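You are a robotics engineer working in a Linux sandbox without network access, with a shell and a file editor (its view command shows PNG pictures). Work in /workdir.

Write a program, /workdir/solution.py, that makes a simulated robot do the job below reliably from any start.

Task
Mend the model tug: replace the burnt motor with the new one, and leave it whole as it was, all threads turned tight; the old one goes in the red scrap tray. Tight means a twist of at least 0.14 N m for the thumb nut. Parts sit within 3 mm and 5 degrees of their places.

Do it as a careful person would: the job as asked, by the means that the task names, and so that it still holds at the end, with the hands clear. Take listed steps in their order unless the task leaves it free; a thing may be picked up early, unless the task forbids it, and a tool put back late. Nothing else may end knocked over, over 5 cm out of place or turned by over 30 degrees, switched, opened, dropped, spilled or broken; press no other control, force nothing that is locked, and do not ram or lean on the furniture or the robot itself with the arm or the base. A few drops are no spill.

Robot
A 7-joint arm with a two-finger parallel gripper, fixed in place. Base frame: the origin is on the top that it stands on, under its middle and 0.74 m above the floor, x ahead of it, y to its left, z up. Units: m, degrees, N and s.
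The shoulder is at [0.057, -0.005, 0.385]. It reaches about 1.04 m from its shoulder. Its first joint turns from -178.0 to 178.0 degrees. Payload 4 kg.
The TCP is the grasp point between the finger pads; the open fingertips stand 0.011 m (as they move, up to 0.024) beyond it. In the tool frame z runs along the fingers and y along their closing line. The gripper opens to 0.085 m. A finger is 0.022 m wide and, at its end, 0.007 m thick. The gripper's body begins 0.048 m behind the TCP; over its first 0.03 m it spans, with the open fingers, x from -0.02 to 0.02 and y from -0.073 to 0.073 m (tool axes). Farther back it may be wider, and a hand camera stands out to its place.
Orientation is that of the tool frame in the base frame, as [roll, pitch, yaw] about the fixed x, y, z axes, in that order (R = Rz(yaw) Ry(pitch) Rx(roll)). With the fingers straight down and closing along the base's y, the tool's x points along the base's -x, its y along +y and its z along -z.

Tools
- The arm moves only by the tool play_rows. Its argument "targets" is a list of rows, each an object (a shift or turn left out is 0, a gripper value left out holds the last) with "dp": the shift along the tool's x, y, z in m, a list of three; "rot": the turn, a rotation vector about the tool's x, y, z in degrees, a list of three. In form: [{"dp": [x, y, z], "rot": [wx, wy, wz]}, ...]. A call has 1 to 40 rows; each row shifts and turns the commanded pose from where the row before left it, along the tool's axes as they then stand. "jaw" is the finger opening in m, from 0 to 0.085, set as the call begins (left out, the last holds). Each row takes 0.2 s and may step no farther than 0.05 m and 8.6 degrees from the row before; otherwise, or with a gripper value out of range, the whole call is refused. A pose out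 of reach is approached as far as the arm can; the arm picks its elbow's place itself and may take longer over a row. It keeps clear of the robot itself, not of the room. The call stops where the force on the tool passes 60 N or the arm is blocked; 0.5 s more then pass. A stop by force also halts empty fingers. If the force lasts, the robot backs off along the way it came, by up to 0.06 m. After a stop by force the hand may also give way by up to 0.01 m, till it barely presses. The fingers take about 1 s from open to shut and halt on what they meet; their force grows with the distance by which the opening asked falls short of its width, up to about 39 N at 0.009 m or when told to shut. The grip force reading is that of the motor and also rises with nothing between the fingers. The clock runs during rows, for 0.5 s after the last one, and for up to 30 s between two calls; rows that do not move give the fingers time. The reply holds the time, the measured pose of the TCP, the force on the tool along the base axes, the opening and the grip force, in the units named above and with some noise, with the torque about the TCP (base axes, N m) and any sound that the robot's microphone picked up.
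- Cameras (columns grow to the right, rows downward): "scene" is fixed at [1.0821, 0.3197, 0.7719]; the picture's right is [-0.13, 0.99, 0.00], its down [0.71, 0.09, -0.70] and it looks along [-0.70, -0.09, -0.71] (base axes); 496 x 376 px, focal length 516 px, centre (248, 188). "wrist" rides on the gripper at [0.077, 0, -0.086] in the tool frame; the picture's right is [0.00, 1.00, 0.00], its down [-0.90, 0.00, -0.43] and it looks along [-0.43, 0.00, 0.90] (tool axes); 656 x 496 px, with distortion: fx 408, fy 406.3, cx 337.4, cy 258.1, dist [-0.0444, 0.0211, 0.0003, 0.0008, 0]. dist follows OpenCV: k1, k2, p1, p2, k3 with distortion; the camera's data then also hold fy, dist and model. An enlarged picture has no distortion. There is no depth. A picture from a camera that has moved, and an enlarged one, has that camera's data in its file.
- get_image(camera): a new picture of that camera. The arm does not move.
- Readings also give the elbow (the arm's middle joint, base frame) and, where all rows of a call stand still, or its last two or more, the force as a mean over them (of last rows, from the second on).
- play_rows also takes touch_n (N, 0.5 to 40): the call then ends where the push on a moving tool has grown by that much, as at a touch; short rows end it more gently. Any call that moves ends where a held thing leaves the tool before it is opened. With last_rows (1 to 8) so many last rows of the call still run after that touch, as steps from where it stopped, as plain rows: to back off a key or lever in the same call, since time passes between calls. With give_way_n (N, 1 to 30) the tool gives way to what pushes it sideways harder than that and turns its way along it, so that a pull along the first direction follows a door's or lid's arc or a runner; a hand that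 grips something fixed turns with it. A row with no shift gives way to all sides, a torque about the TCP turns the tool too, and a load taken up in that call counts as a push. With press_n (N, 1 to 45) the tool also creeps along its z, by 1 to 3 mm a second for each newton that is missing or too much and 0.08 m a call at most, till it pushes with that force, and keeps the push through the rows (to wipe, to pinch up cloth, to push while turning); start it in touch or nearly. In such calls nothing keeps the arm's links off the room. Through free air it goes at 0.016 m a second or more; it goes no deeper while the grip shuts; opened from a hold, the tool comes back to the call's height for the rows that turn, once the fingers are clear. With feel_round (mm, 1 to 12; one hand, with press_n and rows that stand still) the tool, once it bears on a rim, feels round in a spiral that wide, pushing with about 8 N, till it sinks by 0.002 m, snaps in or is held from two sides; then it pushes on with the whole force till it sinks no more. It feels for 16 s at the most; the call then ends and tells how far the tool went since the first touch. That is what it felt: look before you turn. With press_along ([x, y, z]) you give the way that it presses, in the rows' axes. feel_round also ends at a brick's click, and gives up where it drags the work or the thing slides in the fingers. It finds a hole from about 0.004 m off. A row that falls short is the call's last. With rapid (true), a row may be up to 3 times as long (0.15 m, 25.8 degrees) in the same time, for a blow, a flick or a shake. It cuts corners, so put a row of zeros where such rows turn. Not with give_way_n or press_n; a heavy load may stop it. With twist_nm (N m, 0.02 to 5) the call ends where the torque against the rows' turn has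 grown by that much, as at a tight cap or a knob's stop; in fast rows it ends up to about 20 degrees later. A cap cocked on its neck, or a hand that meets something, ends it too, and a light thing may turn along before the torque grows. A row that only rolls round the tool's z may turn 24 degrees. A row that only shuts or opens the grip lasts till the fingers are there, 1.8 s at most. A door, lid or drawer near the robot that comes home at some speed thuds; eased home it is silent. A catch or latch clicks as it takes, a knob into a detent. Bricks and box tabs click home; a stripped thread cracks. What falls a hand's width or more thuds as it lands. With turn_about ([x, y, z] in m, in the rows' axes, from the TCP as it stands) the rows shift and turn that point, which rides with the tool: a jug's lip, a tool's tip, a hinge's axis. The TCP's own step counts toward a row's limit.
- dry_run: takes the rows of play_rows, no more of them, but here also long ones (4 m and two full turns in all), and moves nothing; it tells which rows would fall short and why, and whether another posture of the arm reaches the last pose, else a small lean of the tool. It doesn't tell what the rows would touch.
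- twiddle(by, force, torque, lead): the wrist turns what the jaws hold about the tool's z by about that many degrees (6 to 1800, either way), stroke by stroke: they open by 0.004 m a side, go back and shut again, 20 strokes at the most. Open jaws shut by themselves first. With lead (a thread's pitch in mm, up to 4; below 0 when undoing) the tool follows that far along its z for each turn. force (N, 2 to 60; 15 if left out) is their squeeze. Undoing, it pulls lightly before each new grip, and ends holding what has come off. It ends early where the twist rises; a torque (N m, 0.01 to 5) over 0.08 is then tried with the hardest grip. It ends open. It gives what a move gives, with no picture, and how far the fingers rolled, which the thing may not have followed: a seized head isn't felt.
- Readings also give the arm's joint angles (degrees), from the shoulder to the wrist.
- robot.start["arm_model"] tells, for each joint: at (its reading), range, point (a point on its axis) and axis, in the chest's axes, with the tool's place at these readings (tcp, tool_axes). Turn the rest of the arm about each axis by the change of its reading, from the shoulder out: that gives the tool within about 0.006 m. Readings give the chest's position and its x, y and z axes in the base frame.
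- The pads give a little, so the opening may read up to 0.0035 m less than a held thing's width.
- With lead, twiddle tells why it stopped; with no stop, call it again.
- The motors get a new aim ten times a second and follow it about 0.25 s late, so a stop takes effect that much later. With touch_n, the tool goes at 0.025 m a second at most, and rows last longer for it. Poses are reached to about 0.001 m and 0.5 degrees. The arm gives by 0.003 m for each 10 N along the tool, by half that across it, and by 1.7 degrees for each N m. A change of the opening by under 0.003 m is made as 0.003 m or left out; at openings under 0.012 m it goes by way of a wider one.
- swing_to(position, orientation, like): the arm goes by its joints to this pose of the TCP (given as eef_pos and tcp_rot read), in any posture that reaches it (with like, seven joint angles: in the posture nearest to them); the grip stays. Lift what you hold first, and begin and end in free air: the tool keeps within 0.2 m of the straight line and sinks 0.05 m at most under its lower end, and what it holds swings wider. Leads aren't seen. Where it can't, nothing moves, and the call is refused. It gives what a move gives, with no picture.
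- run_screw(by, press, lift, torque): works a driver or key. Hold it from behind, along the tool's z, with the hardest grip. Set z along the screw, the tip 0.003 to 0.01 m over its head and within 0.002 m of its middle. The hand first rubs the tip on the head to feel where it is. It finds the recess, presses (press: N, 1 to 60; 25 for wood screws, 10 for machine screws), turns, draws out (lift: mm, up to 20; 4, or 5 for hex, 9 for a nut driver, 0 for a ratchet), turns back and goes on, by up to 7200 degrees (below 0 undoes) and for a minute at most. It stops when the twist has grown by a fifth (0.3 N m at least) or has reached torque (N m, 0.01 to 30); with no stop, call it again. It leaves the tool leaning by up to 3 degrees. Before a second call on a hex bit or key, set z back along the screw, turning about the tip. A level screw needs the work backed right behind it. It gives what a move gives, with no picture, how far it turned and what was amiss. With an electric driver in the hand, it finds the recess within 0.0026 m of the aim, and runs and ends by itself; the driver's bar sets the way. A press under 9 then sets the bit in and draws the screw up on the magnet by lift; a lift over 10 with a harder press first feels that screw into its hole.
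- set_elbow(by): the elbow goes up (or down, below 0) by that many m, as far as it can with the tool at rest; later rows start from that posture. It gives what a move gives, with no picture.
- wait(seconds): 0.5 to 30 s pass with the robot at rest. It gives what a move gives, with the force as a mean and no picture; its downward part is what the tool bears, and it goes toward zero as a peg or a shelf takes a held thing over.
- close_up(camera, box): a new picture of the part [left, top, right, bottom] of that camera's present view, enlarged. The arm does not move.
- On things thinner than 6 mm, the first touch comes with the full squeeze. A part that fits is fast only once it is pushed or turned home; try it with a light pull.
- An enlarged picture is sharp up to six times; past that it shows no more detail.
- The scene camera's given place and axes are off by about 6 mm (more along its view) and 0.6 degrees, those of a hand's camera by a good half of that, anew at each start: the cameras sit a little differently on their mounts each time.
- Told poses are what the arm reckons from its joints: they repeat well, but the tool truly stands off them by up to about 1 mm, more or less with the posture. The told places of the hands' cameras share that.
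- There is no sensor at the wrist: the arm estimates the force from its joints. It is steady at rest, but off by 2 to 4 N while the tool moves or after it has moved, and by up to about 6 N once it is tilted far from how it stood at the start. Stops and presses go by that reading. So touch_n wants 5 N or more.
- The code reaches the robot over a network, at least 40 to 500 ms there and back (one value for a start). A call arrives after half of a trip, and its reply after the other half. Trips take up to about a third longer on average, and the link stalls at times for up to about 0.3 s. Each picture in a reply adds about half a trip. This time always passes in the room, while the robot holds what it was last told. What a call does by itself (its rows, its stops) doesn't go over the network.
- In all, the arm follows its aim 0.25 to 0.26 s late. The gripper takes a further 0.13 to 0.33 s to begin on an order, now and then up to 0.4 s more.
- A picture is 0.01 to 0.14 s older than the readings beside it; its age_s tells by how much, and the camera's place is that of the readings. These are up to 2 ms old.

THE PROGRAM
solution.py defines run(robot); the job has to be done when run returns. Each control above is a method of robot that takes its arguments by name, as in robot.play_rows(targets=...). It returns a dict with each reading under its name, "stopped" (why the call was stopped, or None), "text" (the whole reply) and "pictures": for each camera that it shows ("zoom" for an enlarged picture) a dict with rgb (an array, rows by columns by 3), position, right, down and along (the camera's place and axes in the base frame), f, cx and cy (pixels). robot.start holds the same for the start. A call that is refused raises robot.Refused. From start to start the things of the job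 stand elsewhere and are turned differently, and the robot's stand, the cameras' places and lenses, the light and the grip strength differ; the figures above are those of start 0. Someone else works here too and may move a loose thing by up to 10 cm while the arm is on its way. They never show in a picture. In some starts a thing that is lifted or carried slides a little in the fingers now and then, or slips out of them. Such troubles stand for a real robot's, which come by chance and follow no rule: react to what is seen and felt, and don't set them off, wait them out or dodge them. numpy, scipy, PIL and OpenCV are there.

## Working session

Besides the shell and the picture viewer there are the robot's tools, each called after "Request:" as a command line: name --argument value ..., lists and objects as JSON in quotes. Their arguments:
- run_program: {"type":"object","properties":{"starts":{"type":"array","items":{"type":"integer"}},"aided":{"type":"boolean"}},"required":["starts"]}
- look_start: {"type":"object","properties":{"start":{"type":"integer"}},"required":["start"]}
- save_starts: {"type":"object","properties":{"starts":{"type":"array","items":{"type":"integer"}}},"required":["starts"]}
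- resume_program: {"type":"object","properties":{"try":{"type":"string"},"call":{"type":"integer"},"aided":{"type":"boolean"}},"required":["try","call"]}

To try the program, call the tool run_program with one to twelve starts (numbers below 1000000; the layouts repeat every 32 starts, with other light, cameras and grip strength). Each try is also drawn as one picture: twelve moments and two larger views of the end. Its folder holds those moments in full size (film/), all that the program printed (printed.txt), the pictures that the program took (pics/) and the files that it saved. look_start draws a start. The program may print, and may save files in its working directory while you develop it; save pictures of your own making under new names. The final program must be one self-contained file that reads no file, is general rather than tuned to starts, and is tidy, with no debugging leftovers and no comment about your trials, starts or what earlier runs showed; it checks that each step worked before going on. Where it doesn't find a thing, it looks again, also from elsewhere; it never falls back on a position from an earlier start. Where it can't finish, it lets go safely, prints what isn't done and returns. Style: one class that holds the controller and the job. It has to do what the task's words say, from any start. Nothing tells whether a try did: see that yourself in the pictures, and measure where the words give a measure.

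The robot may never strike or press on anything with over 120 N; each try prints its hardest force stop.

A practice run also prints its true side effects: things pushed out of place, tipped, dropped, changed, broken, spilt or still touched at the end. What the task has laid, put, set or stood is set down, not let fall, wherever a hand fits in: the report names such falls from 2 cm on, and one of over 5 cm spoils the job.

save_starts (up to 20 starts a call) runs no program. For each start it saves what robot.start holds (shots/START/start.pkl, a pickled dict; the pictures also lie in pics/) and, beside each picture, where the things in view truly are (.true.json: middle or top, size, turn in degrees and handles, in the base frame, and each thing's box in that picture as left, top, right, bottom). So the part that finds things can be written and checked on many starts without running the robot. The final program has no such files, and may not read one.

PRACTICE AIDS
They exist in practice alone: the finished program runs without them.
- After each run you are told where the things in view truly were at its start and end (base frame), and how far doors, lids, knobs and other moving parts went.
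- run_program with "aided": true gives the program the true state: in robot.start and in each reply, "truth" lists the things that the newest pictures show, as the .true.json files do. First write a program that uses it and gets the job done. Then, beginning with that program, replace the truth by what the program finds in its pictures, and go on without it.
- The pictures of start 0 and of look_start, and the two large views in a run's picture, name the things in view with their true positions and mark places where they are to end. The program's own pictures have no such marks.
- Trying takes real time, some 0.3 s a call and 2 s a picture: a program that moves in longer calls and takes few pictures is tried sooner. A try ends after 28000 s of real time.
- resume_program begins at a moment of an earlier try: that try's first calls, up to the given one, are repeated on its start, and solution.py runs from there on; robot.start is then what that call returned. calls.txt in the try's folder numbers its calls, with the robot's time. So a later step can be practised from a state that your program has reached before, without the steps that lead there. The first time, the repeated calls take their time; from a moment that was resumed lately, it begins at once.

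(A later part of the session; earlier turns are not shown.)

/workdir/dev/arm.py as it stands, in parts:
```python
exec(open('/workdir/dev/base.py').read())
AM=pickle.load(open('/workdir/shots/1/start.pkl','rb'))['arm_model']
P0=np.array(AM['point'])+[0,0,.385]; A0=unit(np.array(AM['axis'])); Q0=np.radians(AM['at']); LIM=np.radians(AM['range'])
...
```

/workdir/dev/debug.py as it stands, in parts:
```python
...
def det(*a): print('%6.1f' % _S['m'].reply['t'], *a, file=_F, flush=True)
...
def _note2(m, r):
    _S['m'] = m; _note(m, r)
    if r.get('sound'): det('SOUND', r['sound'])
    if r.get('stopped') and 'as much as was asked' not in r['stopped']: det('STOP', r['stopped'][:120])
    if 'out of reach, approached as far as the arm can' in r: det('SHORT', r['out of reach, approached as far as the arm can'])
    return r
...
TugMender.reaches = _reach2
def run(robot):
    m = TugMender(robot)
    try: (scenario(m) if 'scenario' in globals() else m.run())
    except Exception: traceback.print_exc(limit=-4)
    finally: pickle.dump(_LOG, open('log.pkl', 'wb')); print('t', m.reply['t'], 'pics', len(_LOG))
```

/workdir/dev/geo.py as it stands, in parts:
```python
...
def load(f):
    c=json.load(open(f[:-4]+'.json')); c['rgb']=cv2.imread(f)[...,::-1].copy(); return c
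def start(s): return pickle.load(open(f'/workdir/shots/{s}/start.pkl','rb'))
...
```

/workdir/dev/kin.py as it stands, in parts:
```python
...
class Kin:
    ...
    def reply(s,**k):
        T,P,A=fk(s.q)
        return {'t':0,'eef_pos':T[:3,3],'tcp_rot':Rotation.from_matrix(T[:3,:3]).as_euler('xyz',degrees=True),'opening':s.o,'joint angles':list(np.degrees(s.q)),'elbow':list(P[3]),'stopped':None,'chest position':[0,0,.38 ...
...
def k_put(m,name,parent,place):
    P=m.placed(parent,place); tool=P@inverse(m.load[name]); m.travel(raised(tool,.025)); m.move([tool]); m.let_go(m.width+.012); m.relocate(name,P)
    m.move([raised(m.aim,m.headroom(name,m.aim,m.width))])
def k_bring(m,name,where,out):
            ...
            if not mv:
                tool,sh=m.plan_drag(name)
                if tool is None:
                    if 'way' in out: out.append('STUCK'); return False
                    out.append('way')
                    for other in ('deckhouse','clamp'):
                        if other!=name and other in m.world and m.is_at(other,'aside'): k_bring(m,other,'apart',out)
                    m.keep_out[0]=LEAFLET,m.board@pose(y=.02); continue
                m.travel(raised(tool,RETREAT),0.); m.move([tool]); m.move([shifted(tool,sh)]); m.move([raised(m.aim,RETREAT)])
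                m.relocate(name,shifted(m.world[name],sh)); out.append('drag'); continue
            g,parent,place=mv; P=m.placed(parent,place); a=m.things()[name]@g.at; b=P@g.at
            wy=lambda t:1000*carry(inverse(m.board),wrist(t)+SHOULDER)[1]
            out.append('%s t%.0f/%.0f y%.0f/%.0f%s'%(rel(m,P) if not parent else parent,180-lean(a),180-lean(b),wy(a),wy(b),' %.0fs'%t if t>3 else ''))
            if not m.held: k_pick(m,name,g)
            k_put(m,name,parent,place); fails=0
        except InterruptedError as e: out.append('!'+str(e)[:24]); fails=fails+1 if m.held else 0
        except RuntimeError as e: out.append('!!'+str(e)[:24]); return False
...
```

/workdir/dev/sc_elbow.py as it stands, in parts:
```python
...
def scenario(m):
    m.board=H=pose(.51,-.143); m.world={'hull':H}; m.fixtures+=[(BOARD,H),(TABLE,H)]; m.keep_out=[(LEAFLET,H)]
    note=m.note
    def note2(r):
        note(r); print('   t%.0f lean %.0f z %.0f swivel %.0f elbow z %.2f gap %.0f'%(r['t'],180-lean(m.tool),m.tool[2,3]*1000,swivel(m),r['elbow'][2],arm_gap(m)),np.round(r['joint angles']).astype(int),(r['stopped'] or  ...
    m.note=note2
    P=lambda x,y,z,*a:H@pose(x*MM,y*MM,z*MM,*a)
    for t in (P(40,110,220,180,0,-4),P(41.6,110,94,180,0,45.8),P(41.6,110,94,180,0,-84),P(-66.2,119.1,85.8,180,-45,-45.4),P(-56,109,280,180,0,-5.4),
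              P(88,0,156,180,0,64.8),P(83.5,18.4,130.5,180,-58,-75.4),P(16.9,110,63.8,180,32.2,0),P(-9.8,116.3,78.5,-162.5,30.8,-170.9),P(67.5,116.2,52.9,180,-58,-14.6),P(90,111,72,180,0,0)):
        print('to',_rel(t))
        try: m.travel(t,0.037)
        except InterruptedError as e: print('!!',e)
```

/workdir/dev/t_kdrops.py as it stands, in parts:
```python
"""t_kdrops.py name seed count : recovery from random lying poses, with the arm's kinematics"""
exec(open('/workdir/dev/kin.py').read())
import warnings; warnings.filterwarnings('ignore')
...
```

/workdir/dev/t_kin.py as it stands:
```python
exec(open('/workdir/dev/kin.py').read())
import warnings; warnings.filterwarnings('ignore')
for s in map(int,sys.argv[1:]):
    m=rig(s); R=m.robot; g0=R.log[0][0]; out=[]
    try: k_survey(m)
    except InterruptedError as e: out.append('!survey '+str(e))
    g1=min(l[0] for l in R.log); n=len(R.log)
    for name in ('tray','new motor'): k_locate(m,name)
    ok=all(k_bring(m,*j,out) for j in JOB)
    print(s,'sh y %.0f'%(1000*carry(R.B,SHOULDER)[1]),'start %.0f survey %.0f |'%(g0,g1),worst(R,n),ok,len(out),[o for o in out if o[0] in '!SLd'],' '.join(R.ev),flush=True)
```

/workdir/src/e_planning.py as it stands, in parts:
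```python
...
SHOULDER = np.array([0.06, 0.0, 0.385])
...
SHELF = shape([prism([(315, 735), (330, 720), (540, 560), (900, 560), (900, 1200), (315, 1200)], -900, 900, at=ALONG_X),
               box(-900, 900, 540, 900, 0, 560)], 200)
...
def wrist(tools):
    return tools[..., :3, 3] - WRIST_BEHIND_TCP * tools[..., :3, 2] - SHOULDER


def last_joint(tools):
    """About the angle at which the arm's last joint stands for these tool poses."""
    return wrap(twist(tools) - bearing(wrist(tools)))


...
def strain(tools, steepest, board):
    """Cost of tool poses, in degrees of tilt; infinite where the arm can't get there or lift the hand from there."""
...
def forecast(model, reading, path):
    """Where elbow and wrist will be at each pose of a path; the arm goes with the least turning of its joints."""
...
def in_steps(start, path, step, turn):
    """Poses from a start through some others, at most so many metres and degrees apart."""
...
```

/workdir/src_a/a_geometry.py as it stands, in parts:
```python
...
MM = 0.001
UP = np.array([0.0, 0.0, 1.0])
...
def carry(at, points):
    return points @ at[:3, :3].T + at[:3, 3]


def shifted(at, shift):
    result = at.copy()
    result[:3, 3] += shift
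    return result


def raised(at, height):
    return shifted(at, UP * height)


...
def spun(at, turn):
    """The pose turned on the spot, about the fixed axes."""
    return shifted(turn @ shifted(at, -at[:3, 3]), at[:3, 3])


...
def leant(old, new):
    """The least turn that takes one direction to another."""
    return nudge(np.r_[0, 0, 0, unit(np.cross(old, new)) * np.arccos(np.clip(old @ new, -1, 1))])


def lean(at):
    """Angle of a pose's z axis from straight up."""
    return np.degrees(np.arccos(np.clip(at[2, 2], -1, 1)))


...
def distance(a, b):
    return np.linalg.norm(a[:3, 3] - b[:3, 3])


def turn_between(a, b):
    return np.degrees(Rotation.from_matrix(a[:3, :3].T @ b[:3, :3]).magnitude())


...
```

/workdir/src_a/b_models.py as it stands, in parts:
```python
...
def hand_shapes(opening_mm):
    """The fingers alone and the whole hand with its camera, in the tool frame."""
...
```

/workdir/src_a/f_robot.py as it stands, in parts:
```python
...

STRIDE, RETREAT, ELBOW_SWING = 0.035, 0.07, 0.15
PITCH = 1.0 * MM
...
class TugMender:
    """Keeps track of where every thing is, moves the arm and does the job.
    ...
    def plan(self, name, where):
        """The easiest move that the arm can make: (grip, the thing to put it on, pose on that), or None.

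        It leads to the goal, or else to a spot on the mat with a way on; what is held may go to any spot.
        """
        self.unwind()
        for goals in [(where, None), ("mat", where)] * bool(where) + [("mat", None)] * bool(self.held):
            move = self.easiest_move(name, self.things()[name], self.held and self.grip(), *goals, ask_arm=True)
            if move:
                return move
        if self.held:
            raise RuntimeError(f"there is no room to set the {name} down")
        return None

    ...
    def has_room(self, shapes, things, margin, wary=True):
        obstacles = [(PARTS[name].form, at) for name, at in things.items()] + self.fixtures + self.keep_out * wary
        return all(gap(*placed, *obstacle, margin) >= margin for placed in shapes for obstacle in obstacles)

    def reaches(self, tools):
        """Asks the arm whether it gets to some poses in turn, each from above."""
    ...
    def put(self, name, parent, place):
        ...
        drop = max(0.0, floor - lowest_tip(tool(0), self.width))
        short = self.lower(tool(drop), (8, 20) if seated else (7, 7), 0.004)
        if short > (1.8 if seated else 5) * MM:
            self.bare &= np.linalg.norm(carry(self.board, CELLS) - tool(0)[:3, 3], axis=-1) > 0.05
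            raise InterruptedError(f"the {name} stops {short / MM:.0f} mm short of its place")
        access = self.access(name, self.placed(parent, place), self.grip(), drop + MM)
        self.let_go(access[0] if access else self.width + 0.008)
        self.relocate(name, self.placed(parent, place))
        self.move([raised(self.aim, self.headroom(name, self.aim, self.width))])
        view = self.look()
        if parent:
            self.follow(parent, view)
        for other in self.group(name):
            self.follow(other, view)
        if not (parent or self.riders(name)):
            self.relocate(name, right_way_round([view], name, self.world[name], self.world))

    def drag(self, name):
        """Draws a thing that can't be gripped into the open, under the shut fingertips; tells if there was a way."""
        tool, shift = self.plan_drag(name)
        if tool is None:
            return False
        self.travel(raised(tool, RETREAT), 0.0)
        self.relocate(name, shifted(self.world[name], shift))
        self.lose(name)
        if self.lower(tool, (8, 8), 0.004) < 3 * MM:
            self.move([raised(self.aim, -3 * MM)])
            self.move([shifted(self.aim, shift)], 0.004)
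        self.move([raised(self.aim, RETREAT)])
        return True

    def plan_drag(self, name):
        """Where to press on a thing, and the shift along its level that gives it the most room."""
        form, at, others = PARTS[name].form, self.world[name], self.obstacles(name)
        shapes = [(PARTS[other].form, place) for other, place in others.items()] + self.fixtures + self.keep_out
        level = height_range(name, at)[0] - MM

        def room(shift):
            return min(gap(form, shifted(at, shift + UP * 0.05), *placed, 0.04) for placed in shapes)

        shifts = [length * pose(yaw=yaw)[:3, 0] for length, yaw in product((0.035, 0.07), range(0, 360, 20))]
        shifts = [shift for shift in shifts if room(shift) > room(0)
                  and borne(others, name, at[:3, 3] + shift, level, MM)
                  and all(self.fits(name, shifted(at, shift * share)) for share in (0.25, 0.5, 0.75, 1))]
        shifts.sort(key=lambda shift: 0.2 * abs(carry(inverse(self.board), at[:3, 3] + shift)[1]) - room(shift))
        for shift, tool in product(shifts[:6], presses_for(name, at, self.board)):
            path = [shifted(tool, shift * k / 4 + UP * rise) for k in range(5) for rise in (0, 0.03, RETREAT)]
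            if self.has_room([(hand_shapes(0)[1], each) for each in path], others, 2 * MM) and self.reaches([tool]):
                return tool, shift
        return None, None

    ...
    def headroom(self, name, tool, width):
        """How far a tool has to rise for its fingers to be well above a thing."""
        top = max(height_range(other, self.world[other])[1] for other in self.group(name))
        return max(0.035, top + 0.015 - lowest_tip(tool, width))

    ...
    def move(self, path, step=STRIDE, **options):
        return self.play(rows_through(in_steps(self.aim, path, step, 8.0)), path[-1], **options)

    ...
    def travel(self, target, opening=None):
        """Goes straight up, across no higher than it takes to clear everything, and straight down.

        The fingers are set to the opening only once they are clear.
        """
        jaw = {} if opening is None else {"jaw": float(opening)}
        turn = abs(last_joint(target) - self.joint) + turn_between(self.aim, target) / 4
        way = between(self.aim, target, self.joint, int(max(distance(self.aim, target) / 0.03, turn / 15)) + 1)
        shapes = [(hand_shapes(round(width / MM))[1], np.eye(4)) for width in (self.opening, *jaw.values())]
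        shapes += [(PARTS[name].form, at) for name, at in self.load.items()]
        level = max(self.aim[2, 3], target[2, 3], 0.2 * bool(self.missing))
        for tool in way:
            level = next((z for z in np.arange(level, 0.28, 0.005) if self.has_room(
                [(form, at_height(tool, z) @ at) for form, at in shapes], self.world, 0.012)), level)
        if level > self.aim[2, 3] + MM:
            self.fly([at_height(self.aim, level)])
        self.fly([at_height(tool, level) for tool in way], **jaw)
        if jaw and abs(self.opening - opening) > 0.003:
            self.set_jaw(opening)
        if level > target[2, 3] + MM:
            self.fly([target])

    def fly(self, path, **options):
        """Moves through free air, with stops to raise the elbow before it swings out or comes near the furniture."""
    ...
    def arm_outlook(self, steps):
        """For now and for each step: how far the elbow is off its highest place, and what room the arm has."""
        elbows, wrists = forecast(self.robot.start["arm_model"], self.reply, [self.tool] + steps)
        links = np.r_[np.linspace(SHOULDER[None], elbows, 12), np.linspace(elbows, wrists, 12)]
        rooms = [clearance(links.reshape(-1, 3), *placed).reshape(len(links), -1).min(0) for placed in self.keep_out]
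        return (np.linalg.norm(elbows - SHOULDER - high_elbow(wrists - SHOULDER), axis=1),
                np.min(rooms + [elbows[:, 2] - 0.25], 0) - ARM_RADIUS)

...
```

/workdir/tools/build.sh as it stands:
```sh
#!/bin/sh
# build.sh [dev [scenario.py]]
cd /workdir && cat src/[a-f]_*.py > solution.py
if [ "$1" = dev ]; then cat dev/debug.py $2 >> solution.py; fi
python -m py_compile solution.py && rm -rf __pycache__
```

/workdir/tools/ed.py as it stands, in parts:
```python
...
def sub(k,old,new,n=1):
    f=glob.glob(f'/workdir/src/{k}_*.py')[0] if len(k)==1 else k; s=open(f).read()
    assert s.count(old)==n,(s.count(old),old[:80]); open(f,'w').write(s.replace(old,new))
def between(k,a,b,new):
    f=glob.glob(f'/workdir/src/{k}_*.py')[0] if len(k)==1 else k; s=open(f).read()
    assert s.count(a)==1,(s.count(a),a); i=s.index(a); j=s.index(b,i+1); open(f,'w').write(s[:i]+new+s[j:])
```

```bash
cd /workdir && PYTHONPATH=tools python - <<'E'
from ed import *
sub('f','''        for goals in [(where, None), ("mat", where)] * bool(where) + [("mat", None)] * bool(self.held):
''','''        ways_on = [(where, None), ("more upright", where), ("mat", where)]
        for goals in ways_on * bool(where) + [("mat", None)] * bool(self.held):
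''')
sub('f','''            path = [shifted(tool, shift * k / 4 + UP * rise) for k in range(5) for rise in (0, 0.03, RETREAT)]
            if self.has_room([(hand_shapes(0)[1], each) for each in path], others, 2 * MM) and self.reaches([tool]):
                return tool, shift
''','''            hands = [(hand_shapes(0)[1], shifted(tool, shift * k / 4 + UP * rise))
                     for k in range(5) for rise in (0, 0.03, RETREAT)]
            end = shifted(tool, shift)
            if strain(end, 66, self.board) < np.inf and self.has_room(hands, others, 2 * MM) and self.reaches([tool, end]):
                return tool, shift
''')
sub('f','''            self.move([shifted(self.aim, shift)], 0.004)
        self.move([raised(self.aim, RETREAT)])
''','''            self.move([shifted(self.aim, shift)], 0.004)
        self.fly([raised(self.aim, RETREAT)])
''')
sub('f','self.move([raised(self.aim, self.headroom(name, self.aim, self.width))])','self.fly([raised(self.aim, self.headroom(name, self.aim, self.width))])')
sub('f','0.035, 0.07, 0.15','0.035, 0.07, 0.24')
sub('/workdir/dev/kin.py',"m.move([raised(m.aim,m.headroom(name,m.aim,m.width))])","m.fly([raised(m.aim,m.headroom(name,m.aim,m.width))])")
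sub('/workdir/dev/kin.py',"m.move([raised(m.aim,RETREAT)])","m.fly([raised(m.aim,RETREAT)])")
E
rm -rf src_a src_b; cp -r src src_a; cp -r src src_b; PYTHONPATH=tools python - <<'E'
from ed import *
sub('/workdir/src_b/f_robot.py','''        turn = abs(last_joint(target) - self.joint) + turn_between(self.aim, target) / 4
        way = between(self.aim, target, self.joint, int(max(distance(self.aim, target) / 0.03, turn / 15)) + 1)
''','''        way = [self.aim]
        if self.reply["joint angles"][5] < -25 and lean(inverse(self.aim) @ target) > 15:
            way = in_steps(self.aim, [spun(self.aim, leant(self.aim[:3, 2], -UP))], STRIDE, 15)
        turn = abs(last_joint(target) - self.joint) + turn_between(way[-1], target) / 4
        way = way[1:] + between(way[-1], target, self.joint, int(max(distance(self.aim, target) / 0.03, turn / 15)) + 1)
''')
E
cat > tools/kd.sh <<'E'
#!/bin/sh
export OMP_NUM_THREADS=1 OPENBLAS_NUM_THREADS=1 SRC=$1
cd /workdir; python dev/t_kdrops.py "new motor" 3 50; python dev/t_kdrops.py clamp 3 70; python dev/t_kdrops.py "fore nut" 2 70; echo done
E
chmod +x tools/kd.sh; (tools/kd.sh src_a > /tmp/d0.txt 2>&1 &) ; tools/kd.sh src_b > /tmp/d1.txt 2>&1; sleep 30; cut -c1-300 /tmp/d0.txt; echo ======; cut -c1-300 /tmp/d1.txt
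```

```text
Still running in the background as job /tmp/bash_jobs.1000/2ce02a2fc5db (pid 6013).
```

```bash
cut -c1-300 /tmp/d0.txt; echo ======; cut -c1-300 /tmp/d1.txt
```

```text
8 s 3 (-302 25 30|90) shelf 246 leaf 276 wall 471 elbow 578 swivel -6..4 
      way | STUCK 
17 s 12 (83 91 22|90) shelf 105 leaf 18 [new motor>seat] wall 142 elbow 478 swivel -12..42 
      (-80 -110 20|0) t39/51 y292/-362 5s | hull t0/0 y-110/0 
23 s 16 (-289 -17 30|90) shelf 27 [new motor>seat] leaf 43 wall 174 elbow 442 swivel -14..44 
      hull t64/26 y180/0 e e
new motor 49 of 50 with errors 0 moves 1.92 shelf<5: 0 leaf<5: 0 min [ 27.  18. 142. 368.] time [1.87 4.71 8.27]
22 s 5 (-145 -18 14|180) shelf 252 leaf 339 wall 477 elbow 736 swivel -13..5 
      way | STUCK 
24 s 4 (-156 27 14|180) shelf 32 [clamp>seat] leaf 105 wall 183 elbow 483 swivel -13..44 
      (-170 -110 60|90) t32/58 y219/-311 | !the arm has no room to g | (-170 -110 60|90) t32/58 y219/-311 | !the arm has no room to g | (-170 -110 60|90) t32/58 y219/-311 | !the arm has no room to g | drag | (-220 -110 60|90) t45/45 y-223/121 | (-220 -110 14|0) t45/45 y-338/-272 | hull t0/0 y-110/-0
60 s 8 (-126 -9 14|180) shelf 197 leaf 290 wall 389 elbow 725 swivel -7..6 
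      way | STUCK 
62 s 16 (143 35 14|180) shelf 202 leaf 265 wall 381 elbow 618 swivel -12..7 
      way | STUCK 
clamp 67 of 70 with errors 1 moves 2.76 shelf<5: 0 leaf<5: 0 min [ 32.  43. 118. 415.] time [ 2.6   3.62 11.59]
11 s 9 (62 -55 21|90) shelf 262 leaf 339 wall 441 elbow 634 swivel -4..9 
      way | STUCK 
42 s 9 (99 81 21|90) shelf 143 leaf 17 [fore nut>aside] wall 203 elbow 458 swivel -12..38 
      (-180 -110 17|0) t39/51 y291/-367 | hull t0/0 y-110/13 
54 s 9 (-71 -55 21|90) shelf 240 leaf 349 wall 441 elbow 680 swivel -3..6 
      way | STUCK 
58 s 28 (-13 -57 21|90) shelf 252 leaf 346 wall 441 elbow 623 swivel -5..9 
      way | (-40 -160 36|0) t0/0 y-145/-160 | STUCK 
68 s 9 (-53 -55 17|0) shelf 247 leaf 348 wall 441 elbow 669 swivel -4..8 
      way | STUCK 
fore nut 66 of 70 with errors 0 moves 2.23 shelf<5: 0 leaf<5: 0 min [ 31.  17. 149. 339.] time [ 1.79 13.57 30.74]
done
======
8 s 3 (-302 25 30|90) shelf 246 leaf 276 wall 471 elbow 578 swivel -6..4 
      way | STUCK 
17 s 12 (83 91 22|90) shelf 105 leaf 18 [new motor>seat] wall 142 elbow 478 swivel -12..42 
      (-80 -110 20|0) t39/51 y292/-362 5s | hull t0/0 y-110/0 
23 s 16 (-289 -17 30|90) shelf 27 [new motor>seat] leaf 43 wall 174 elbow 442 swivel -14..44 
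      hull t64/26 y180/0 e e
new motor 49 of 50 with errors 0 moves 1.92 shelf<5: 0 leaf<5: 0 min [ 27.  18. 142. 368.] time [1.91 4.91 8.65]
22 s 5 (-145 -18 14|180) shelf 252 leaf 339 wall 477 elbow 736 swivel -13..5 
      way | STUCK 
24 s 4 (-156 27 14|180) shelf 32 [clamp>seat] leaf 105 wall 183 elbow 483 swivel -13..44 
      (-170 -110 60|90) t32/58 y219/-311 | !the arm has no room to g | (-170 -110 60|90) t32/58 y219/-311 | !the arm has no room to g | (-170 -110 60|90) t32/58 y219/-311 | !the arm has no room to g | drag | (-220 -110 60|90) t45/45 y-223/121 | (-220 -110 14|0) t45/45 y-338/-272 | hull t0/0 y-110/-0
33 s 16 (73 108 14|180) shelf 49 leaf 58 wall 145 elbow 470 swivel -20..72 
      (-170 -110 60|90) t32/58 y255/-184 | (-210 -110 14|0) t45/45 y-49/-176 | !the arm did not get ther | (-210 -110 14|0) t45/45 y-49/-272 | hull t0/0 y-110/0 e e e short e short swing
60 s 8 (-126 -9 14|180) shelf 197 leaf 290 wall 389 elbow 725 swivel -7..6 
      way | STUCK 
62 s 16 (143 35 14|180) shelf 202 leaf 265 wall 381 elbow 618 swivel -12..7 
      way | STUCK 
63 s 9 (-168 38 14|180) shelf 39 [clamp>seat] leaf 75 wall 141 elbow 475 swivel -38..52 
      (-170 -110 60|90) t32/58 y232/-252 | (-210 -110 14|0) t32/58 y-21/-261 | !the arm did not get ther | (-170 -110 14|0) t45/45 y8/-225 | hull t0/0 y-110/0 e e e short e short swing
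clamp 67 of 70 with errors 3 moves 2.81 shelf<5: 0 leaf<5: 0 min [ 32.  43. 118. 415.] time [ 2.48  3.7  11.  ]
11 s 9 (62 -55 21|90) shelf 262 leaf 339 wall 441 elbow 634 swivel -4..9 
      way | STUCK 
42 s 9 (99 81 21|90) shelf 143 leaf 17 [fore nut>aside] wall 203 elbow 458 swivel -12..38 
      (-180 -110 17|0) t39/51 y291/-367 | hull t0/0 y-110/13 
54 s 9 (-71 -55 21|90) shelf 240 leaf 349 wall 441 elbow 680 swivel -3..6 
      way | STUCK 
58 s 28 (-13 -57 21|90) shelf 252 leaf 346 wall 441 elbow 623 swivel -5..9 
      way | (-40 -160 36|0) t0/0 y-145/-160 | STUCK 
68 s 9 (-53 -55 17|0) shelf 247 leaf 348 wall 441 elbow 669 swivel -4..8 
      way | STUCK 
fore nut 66 of 70 with errors 0 moves 2.23 shelf<5: 0 leaf<5: 0 min [ 31.  17. 149. 339.] time [ 1.86 13.28 31.38]
done
```

```bash
cd /workdir && rm -rf src_a src_b
export OMP_NUM_THREADS=1 OPENBLAS_NUM_THREADS=1
(python dev/t_kin.py $(seq 0 2 31) 291 297 306 307 308 312 315 316 317 323 > /tmp/k0.txt 2>&1 &) ; python dev/t_kin.py $(seq 1 2 31) 329 338 339 340 344 347 348 349 372 404 > /tmp/k1.txt 2>&1; sleep 15; cat /tmp/k0.txt /tmp/k1.txt | sort -n | cut -c1-170
python - <<'E'
s=open('/workdir/dev/debug.py').read()
s=s.replace("def run(robot):\n","""_K=np.linspace(0,1,14)[:,None]; _LQ=np.array([(x,.165+.193*t,.265*t) for x in np.linspace(-.25,.33,30) for t in np.linspace(0,1,16)])
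def _gaps(m):
    s,e,w=carry(inverse(m.board),np.array([SHOULDER,m.reply['elbow'],SHOULDER+wrist(m.tool)])); X=np.r_[s+_K*(e-s),e+_K*(w-e)]
    return 1000*np.array([np.hypot(np.maximum(.34-X[:,1],0),np.maximum(.745-X[:,2],0)).min()-.046,np.linalg.norm(X[:,None]-_LQ,axis=2).min()-.046,.565-X[:,1].max()-.046,e[2]])
def _note3(m,r):
    _note2(m,r)
    if m.bare.any(): _S['gaps']=np.minimum(_S.get('gaps',999),_gaps(m))
    return r
TugMender.note=_note3
_move=TugMender.move
def _move2(m,path,step=0.035,**o):
    if 'touch_n' in o or m.board is None: return _move(m,path,step,**o)
    e=forecast(m.robot.start['arm_model'],m.reply,in_steps(m.aim,path,step,8.0))[0][-1]; r=_move(m,path,step,**o)
    d=1000*np.linalg.norm(e-m.reply['elbow']); _S['miss']=max(_S.get('miss',0),d)
    if d>15: det('FORECAST off %.0f mm'%d,m.reply['joint angles'])
    return r
TugMender.move=_move2
_ARM=%r
def run(robot):
    robot.start.setdefault('arm_model',_ARM)
""".replace('%r',repr(__import__('pickle').load(open('/workdir/shots/1/start.pkl','rb'))['arm_model'])))
s=s.replace("'pics', len(_LOG))","'pics', len(_LOG), 'gaps', _S.get('gaps'), 'forecast miss %.0f'%_S.get('miss',0))")
open('/workdir/dev/debug.py','w').write(s)
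E
sed -i 's/self.keep_out=\[(LEAFLET,H)\]/XX/; s/m.keep_out=\[(LEAFLET,H)\]/m.keep_out=[(LEAFLET,H),(SHELF,H)]/' dev/sc_1025.py dev/sc_elbow.py; tools/build.sh dev dev/sc_1025.py
```

```text
0 sh y 100 start 355 survey 242 | shelf 109 leaf 128 wall 223 elbow 394 [fore nut>aside] swivel -97..90 True 10 [] e e e e
1 sh y 143 start -14 survey -17 | shelf 86 leaf 93 wall 210 elbow 389 [aft nut>aside] swivel -51..98 True 10 [] e e e e
2 sh y 3 start 367 survey 298 | shelf 147 leaf 157 wall 254 elbow 403 swivel -95..86 True 10 [] e e e
3 sh y 33 start 309 survey 201 | shelf 136 leaf 120 wall 245 elbow 395 [aft nut>aside] swivel -97..94 True 10 [] e e
4 sh y 143 start 138 survey 138 | shelf 100 leaf 120 wall 210 elbow 420 swivel -91..92 True 10 [] e e e e
5 sh y 43 start 113 survey 113 | shelf 118 leaf 165 wall 228 elbow 425 swivel -90..83 True 10 [] e e e
6 sh y 50 start 81 survey 81 | shelf 118 leaf 139 wall 229 elbow 437 swivel -87..88 True 10 [] e e e
7 sh y 1 start 379 survey 234 | shelf 135 leaf 170 wall 242 elbow 428 swivel -90..83 True 11 [] e e e
8 sh y 135 start 172 survey 172 | shelf 105 leaf 132 wall 217 elbow 402 swivel -95..89 True 10 [] e e e e
9 sh y 83 start 24 survey 24 | shelf 127 leaf 143 wall 235 elbow 437 swivel -87..87 True 10 [] e e e e e
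10 sh y 100 start 250 survey 154 | shelf 112 leaf 166 wall 225 elbow 465 swivel -76..82 True 11 [] e e e
11 sh y 43 start 166 survey 166 | shelf 113 leaf 112 wall 227 elbow 392 [fore nut>aside] swivel -98..94 True 10 [] e e e e
12 sh y 143 start 180 survey 180 | shelf 100 leaf 126 wall 210 elbow 409 swivel -94..90 True 10 [] e e e e
13 sh y 100 start 276 survey 189 | shelf 109 leaf 130 wall 223 elbow 430 swivel -88..90 True 10 [] e e e e
14 sh y 100 start 209 survey 138 | shelf 111 leaf 158 wall 224 elbow 459 swivel -74..84 True 10 [] e e e
15 sh y 43 start 295 survey 267 | shelf 113 leaf 110 wall 227 elbow 395 [fore nut>aside] swivel -97..95 True 10 [] e e e e
16 sh y 143 start 227 survey 227 | shelf 100 leaf 129 wall 210 elbow 386 [fore nut>aside] swivel -99..90 True 10 [] e e e e
17 sh y 100 start 286 survey 184 | shelf 109 leaf 130 wall 223 elbow 429 swivel -86..90 True 11 [] e e e e
18 sh y 33 start 329 survey 206 | shelf 136 leaf 131 wall 245 elbow 415 swivel -72..92 True 10 [] e e e e
19 sh y 83 start 310 survey 192 | shelf 94 leaf 134 wall 235 elbow 425 swivel -77..90 True 10 [] e e e e
20 sh y 33 start 294 survey 195 | shelf 139 leaf 163 wall 246 elbow 455 swivel -74..84 True 10 [] e e e
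21 sh y 50 start 132 survey 132 | shelf 120 leaf 153 wall 230 elbow 428 swivel -90..85 True 10 [] e e e
22 sh y 43 start 272 survey 257 | shelf 113 leaf 110 wall 227 elbow 400 swivel -96..95 True 10 [] e e e e
23 sh y 100 start 322 survey 243 | shelf 109 leaf 131 wall 223 elbow 395 [fore nut>aside] swivel -97..90 True 10 [] e e e e
24 sh y 33 start 113 survey 106 | shelf 137 leaf 138 wall 245 elbow 429 swivel -87..90 True 10 [] e e e e
25 sh y 100 start 252 survey 177 | shelf 109 leaf 124 wall 223 elbow 423 swivel -84..91 True 10 [] e e e e
26 sh y 43 start 163 survey 161 | shelf 114 leaf 132 wall 227 elbow 430 swivel -85..90 True 10 [] e e e
27 sh y 83 start 286 survey 155 | shelf 109 leaf 144 wall 235 elbow 439 swivel -87..87 True 11 [] e e e
28 sh y 83 start 334 survey 188 | shelf 126 leaf 137 wall 235 elbow 430 swivel -74..89 True 10 [] e e e e
29 sh y 83 start 202 survey 169 | shelf 122 leaf 169 wall 237 elbow 395 [aft nut>aside] swivel -97..82 True 11 [] e e e
30 sh y 100 start 230 survey 137 | shelf 113 leaf 164 wall 226 elbow 421 swivel -92..81 True 10 [] e e e
31 sh y 100 start 290 survey 208 | shelf 109 leaf 131 wall 223 elbow 412 swivel -93..90 True 10 [] e e e e
291 sh y 33 start 210 survey 190 | shelf 143 leaf 173 wall 250 elbow 441 swivel -87..82 True 10 [] e e e
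297 sh y 83 start 62 survey 62 | shelf 126 leaf 143 wall 235 elbow 429 swivel -89..87 True 10 [] e e e e
306 sh y 33 start 304 survey 203 | shelf 144 leaf 189 wall 250 elbow 470 swivel -78..78 True 10 [] e e e
307 sh y 83 start -25 survey -25 | shelf 112 leaf 143 wall 235 elbow 437 swivel -86..87 True 10 [] swing swing swing swing swing e e e e
308 sh y 33 start 358 survey 178 | shelf 138 leaf 149 wall 245 elbow 428 swivel -90..87 True 10 [] e e e
312 sh y 33 start 214 survey 193 | shelf 138 leaf 149 wall 245 elbow 440 swivel -71..87 True 10 [] e e e
315 sh y 83 start 327 survey 166 | shelf 120 leaf 161 wall 236 elbow 401 swivel -96..83 True 11 [] e e e
316 sh y 83 start 286 survey 179 | shelf 136 leaf 176 wall 238 elbow 470 swivel -79..80 True 10 [] e e e
317 sh y 83 start 251 survey 174 | shelf 127 leaf 148 wall 235 elbow 444 swivel -69..86 True 11 [] e e e
323 sh y 33 start 304 survey 200 | shelf 136 leaf 115 wall 245 elbow 399 [aft nut>aside] swivel -96..96 True 10 [] e e
329 sh y 83 start 237 survey 162 | shelf 129 leaf 166 wall 237 elbow 433 swivel -89..82 True 10 [] e e e
338 sh y 33 start 287 survey 197 | shelf 137 leaf 143 wall 245 elbow 434 swivel -68..89 True 10 [] e e e
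339 sh y 83 start 257 survey 176 | shelf 127 leaf 148 wall 235 elbow 444 swivel -69..86 True 10 [] e e e
340 sh y 33 start 140 survey 140 | shelf 136 leaf 132 wall 245 elbow 421 swivel -83..91 True 10 [] e e e e
344 sh y 33 start 58 survey 58 | shelf 136 leaf 139 wall 245 elbow 403 swivel -95..89 True 10 [] e e e e
347 sh y 83 start 107 survey 107 | shelf 107 leaf 129 wall 235 elbow 417 swivel -75..92 True 11 [] e e e e
348 sh y 83 start 326 survey 213 | shelf 127 leaf 147 wall 235 elbow 439 swivel -86..86 True 10 [] e e e e
349 sh y 83 start 288 survey 186 | shelf 99 leaf 130 wall 235 elbow 418 swivel -74..92 True 11 [] e e e e
372 sh y 33 start 267 survey 191 | shelf 136 leaf 123 wall 245 elbow 405 swivel -62..95 True 10 [] e e e
404 sh y 33 start 308 survey 196 | shelf 138 leaf 151 wall 245 elbow 443 swivel -72..87 True 10 [] e e e
```

Request:
resume_program --try "runs/056_start1025" --call 408 --aided true

```text
start 1025: the program ran to its end; ended at 1377 s after 356 calls; force stops 0; side effects: none; picture: runs/064_start1025/film.png
truly, at the start (base frame, m): new motor middle [0.319, -0.109, 0.02], turned -37.0 degrees; tug deckhouse middle [0.51, -0.143, 0.102], turned 0.0 degrees; tug wheelhouse middle [0.544, -0.143, 0.143], turned 0.0 degrees; yellow funnel middle [0.48, -0.143, 0.143], turned 0.0 degrees; tug tray top [0.745, -0.093, 0.014], turned 0.0 degrees; leaflet middle [0.545, 0.121, 0.133], turned 0.0 degrees; tug hull middle [0.51, -0.143, 0.062], turned 0.0 degrees; tug repair board middle [0.51, -0.173, 0.005], turned 0.0 degrees; red scrap tray middle [0.745, -0.093, 0.021], turned 0.0 degrees
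truly, at the end (base frame, m): blue motor clamp middle [0.509, -0.144, 0.099], turned 1.0 degrees; tug deckhouse middle [0.513, -0.285, 0.04], turned -16.0 degrees; tug wheelhouse middle [0.545, -0.295, 0.081], turned -16.0 degrees; yellow funnel middle [0.483, -0.277, 0.081], turned -16.0 degrees; thumb nut middle [0.469, -0.157, 0.11], turned -90.0 degrees; thumb nut middle [0.549, -0.131, 0.11], turned 161.0 degrees; burnt motor middle [0.742, -0.093, 0.024], turned 0.0 degrees; tug tray top [0.745, -0.093, 0.014], turned 0.0 degrees; tug hull middle [0.509, -0.144, 0.062], turned 0.0 degrees; tug repair board middle [0.51, -0.173, 0.005], turned 0.0 degrees; leaflet middle [0.545, 0.121, 0.133], turned 0.0 degrees; red scrap tray middle [0.745, -0.093, 0.021], turned 0.0 degrees
pull True
Trying again: the fore nut slid down its stud without taking the thread.
Trying again: the fore nut has moved.
t 1376.6 pics 53 gaps [113.8  44.8 222.7 473.1] forecast miss 43
```

```bash
cd /workdir && grep -n "FORECAST\|ASTRAY\|SHORT\|STOP\|^ *[0-9.]* \(plan\|pick\|put\|swing\|tighten\|travel\)" runs/064_start1025/detail.txt | cut -c1-200 | head -70
```

```text
1: 790.4 plan fore nut seat -> [grip w21 c0 hull (-468.3 159.6 116.0|0.0 0.0 -0.4)]  
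2: 794.0 travel (88.5 2.0 134.3|180.0 0.0 -15.0) 0.037 -> None j3 -39 j5 40 j6 56 j7 -28 pred 0 
9: 803.8 pick fore nut grip w21 c0 -> None  
10: 806.4 travel (37.4 12.4 154.2|-179.7 -0.1 -15.1) -> None j3 -41 j5 40 j6 52 j7 -31 pred 1 
20: 820.1 put fore nut hull (-468.3 159.6 116.0|0.0 0.0 -0.4) -> None  cpu2
22: 823.9 travel (39.6 12.6 167.3|180.0 0.0 -14.8) 0.033 -> None j3 -42 j5 39 j6 54 j7 -31 pred 0 
30: 837.9 plan fore nut None -> [grip w21 c0 None (40.0 110.0 17.1|0.0 0.0 15.0)]  
31: 842.6 travel (40.0 110.2 64.1|179.8 0.1 0.2) -> None j3 -36 j5 50 j6 42 j7 -36 pred 4 
36: 849.8 put fore nut None (40.0 110.0 17.1|0.0 0.0 15.0) -> None  
37: 854.7 travel (40.6 109.2 220.0|180.0 0.0 -4.4) 0.085 -> None j3 -47 j5 36 j6 59 j7 -30 pred 0 
39: 862.0 travel (41.5 109.4 94.2|180.0 0.0 45.7) 0.085 -> None j3 -49 j5 57 j6 52 j7 5 pred 50 
40: 872.0 travel (41.5 109.4 94.2|180.0 0.0 -84.3) 0.085 -> None j3 -20 j5 26 j6 37 j7 -102 pred -80 
44: 872.0 plan fore nut seat -> [grip w21 c24 None (-150.0 -110.0 21.0|90.0 45.0 -165.0)]  cpu5
45: 886.3 travel (28.1 119.2 85.8|180.0 -45.0 -135.4) 0.037 -> None j3 6 j5 18 j6 89 j7 -152 pred -147 
47: 886.3 pick fore nut grip w21 c24 !! InterruptedError('the fore nut has moved')
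48: 886.3 plan fore nut seat -> [grip w21 c24 None (-150.0 -110.0 21.0|90.0 45.0 -165.0)]  
49: 890.2 travel (23.5 117.1 85.8|180.0 -45.0 -135.4) 0.029 -> None j3 6 j5 18 j6 88 j7 -152 pred -147 
55: 908.3 pick fore nut grip w21 c24 -> None  
56: 916.4 travel (-144.8 -129.1 58.9|-179.6 45.0 -74.8) -> None j3 -28 j5 8 j6 83 j7 -31 pred -21 
61: 923.8 put fore nut None (-150.0 -110.0 21.0|90.0 45.0 -165.0) -> None  
62: 923.8 plan fore nut seat -> [grip w21 c23 None (-150.0 -110.0 17.1|0.0 0.0 75.0)]  
63: 933.3 travel (-153.6 -105.4 79.3|180.0 32.0 106.8) 0.037 -> None j3 -22 j5 127 j6 53 j7 4 pred 128 
69: 946.7 pick fore nut grip w21 c23 -> None  
70: 951.6 FORECAST off 43 mm [-102.1, 74.5, -28.1, 107.1, 143.5, -38.8, -28.9]
71: 952.6 travel (-170.0 -122.6 53.0|-175.3 -57.9 25.8) -> None j3 -28 j5 143 j6 -38 j7 -28 pred 111 
76: 959.5 put fore nut None (-150.0 -110.0 17.1|0.0 0.0 75.0) -> None  
77: 973.0 swing (-30.1 9.8 400.0|180.0 0.0 -18.1) [-17.74 20 0 100] -> True  
78: 973.0 plan fore nut seat -> [grip w21 c0 hull (-468.3 159.6 116.0|0.0 0.0 104.6)]  
79: 979.8 travel (-151.5 -110.1 72.4|-180.0 0.0 -45.0) 0.037 -> None j3 4 j5 -11 j6 18 j7 7 pred -4 
85: 992.0 pick fore nut grip w21 c0 -> None  
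86: 996.3 travel (39.0 12.8 153.6|179.9 -0.1 -14.7) -> None j3 3 j5 -2 j6 44 j7 2 pred 0 
96:1010.4 put fore nut hull (-468.3 159.6 116.0|0.0 0.0 104.6) -> None  cpu2
98:1013.9 travel (39.1 12.5 167.3|180.0 0.0 -15.2) 0.033 -> None j3 3 j5 -2 j6 45 j7 2 pred 0 
116:1140.6 plan aft nut seat -> [grip w21 c0 hull (-548.4 134.1 116.0|0.0 0.0 -0.4)]  
117:1146.4 travel (-86.4 -1.7 134.3|180.0 0.0 -14.7) 0.037 -> None j3 -1 j5 1 j6 26 j7 7 pred 8 
124:1157.7 pick aft nut grip w21 c0 -> None  
125:1160.3 travel (-40.1 -13.5 154.3|179.8 0.2 -14.8) -> None j3 -0 j5 1 j6 36 j7 6 pred 6 
135:1173.6 put aft nut hull (-548.4 134.1 116.0|0.0 0.0 -0.4) -> None  cpu2
137:1177.0 travel (-40.4 -13.2 167.3|180.0 0.0 -14.8) 0.033 -> None j3 -0 j5 1 j6 38 j7 6 pred 7 
155:1298.5 travel (-40.5 -13.4 167.3|-180.0 0.0 -104.8) 0.033 -> None j3 17 j5 -16 j6 39 j7 -68 pred -83 
161:1326.8 tighten aft nut -> 169 20.5:-0.07 20.5:-0.01 20.5:-0.06 20.5:-0.08 20.5:-0.13 20.5:0.04 20.5:0.04 20.5:0.13 20.5:0.11 20.5:0.31 20.9:0.25 21.7:0.42 22.0:0.13 
162:1329.7 travel (39.6 12.8 167.3|180.0 0.0 -42.1) 0.033 -> None j3 -21 j5 19 j6 47 j7 -42 pred -27 
168:1353.2 tighten fore nut -> 117 22.0:0.05 22.0:0.02 22.0:0.16 22.0:0.06 21.3:0.14 20.5:0.14 20.5:0.32 20.5:0.39 21.3:0.40 
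169:1356.0 travel (-40.1 -14.0 167.3|180.0 0.0 35.4) 0.033 -> None j3 -29 j5 28 j6 41 j7 32 pred 57 
175:1374.8 tighten aft nut -> 65 21.3:0.22 22.0:0.20 21.7:0.07 20.5:0.28 21.7:0.44 
```

View /workdir/runs/064_start1025/film.png

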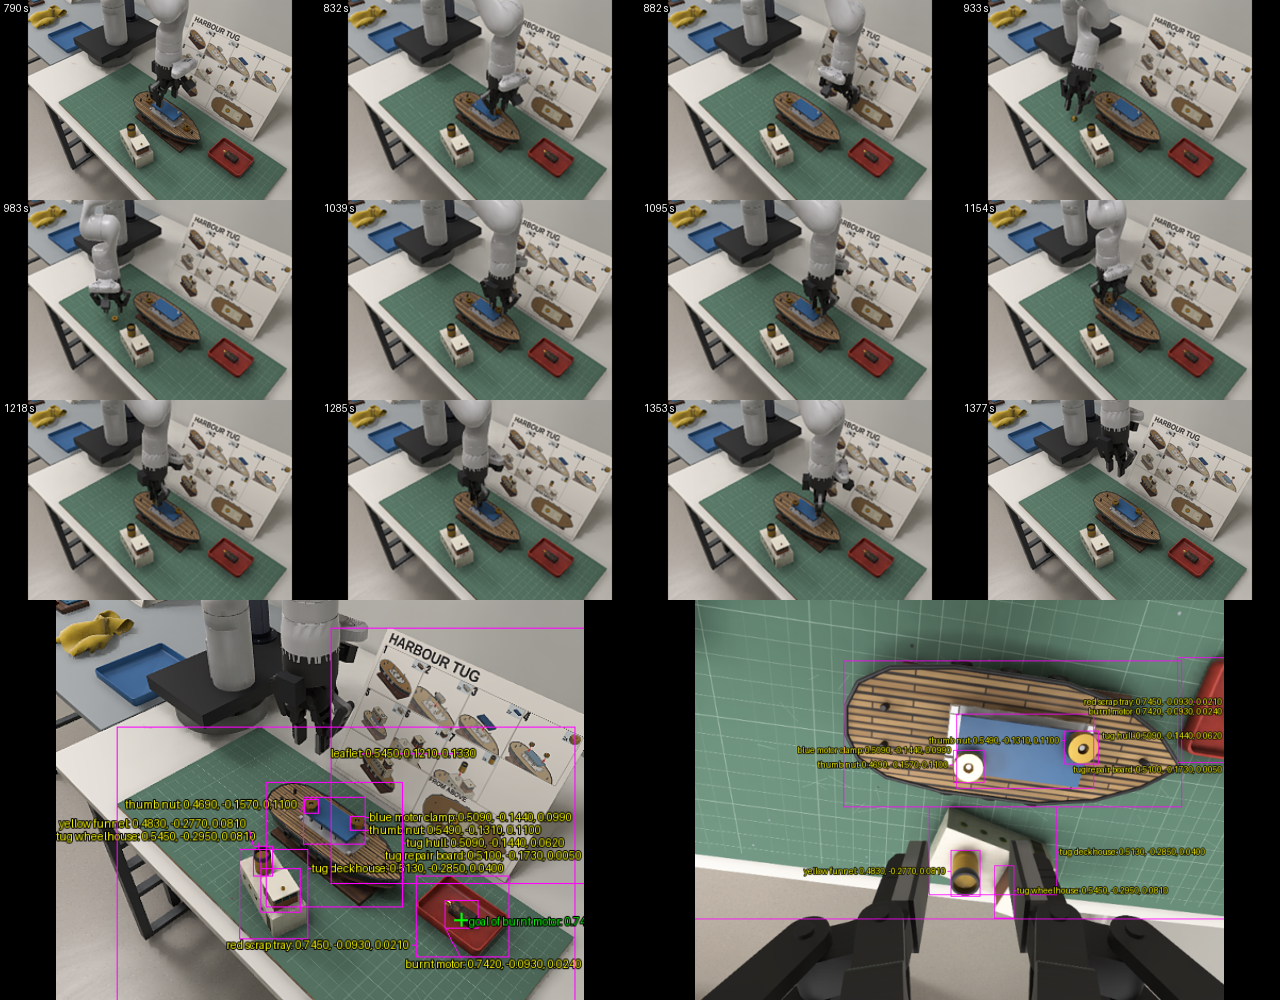

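```bash
cd /workdir && ls && cat tools/build.sh && tools/build.sh && grep -c "DEV ONLY" solution.py; awk 'length>120 {print FILENAME": "FNR": "$0}' src/*.py; wc -l src/*.py solution.py
```

```text
dev
final_051.py
pics
runs
shots
solution.py
src
src_034
src_041
src_045
src_051
src_061
start0
tools
view
#!/bin/sh
# build.sh [dev [scenario.py]]
cd /workdir && cat src/[a-f]_*.py > solution.py
if [ "$1" = dev ]; then cat dev/debug.py $2 >> solution.py; fi
python -m py_compile solution.py && rm -rf __pycache__
0
src/f_robot.py: 427:             if strain(end, 66, self.board) < np.inf and self.has_room(hands, others, 2 * MM) and self.reaches([tool, end]):
   253 src/a_geometry.py
   153 src/b_models.py
   276 src/c_vision.py
   213 src/d_things.py
   217 src/e_planning.py
   867 src/f_robot.py
  1979 solution.py
  3958 total
```

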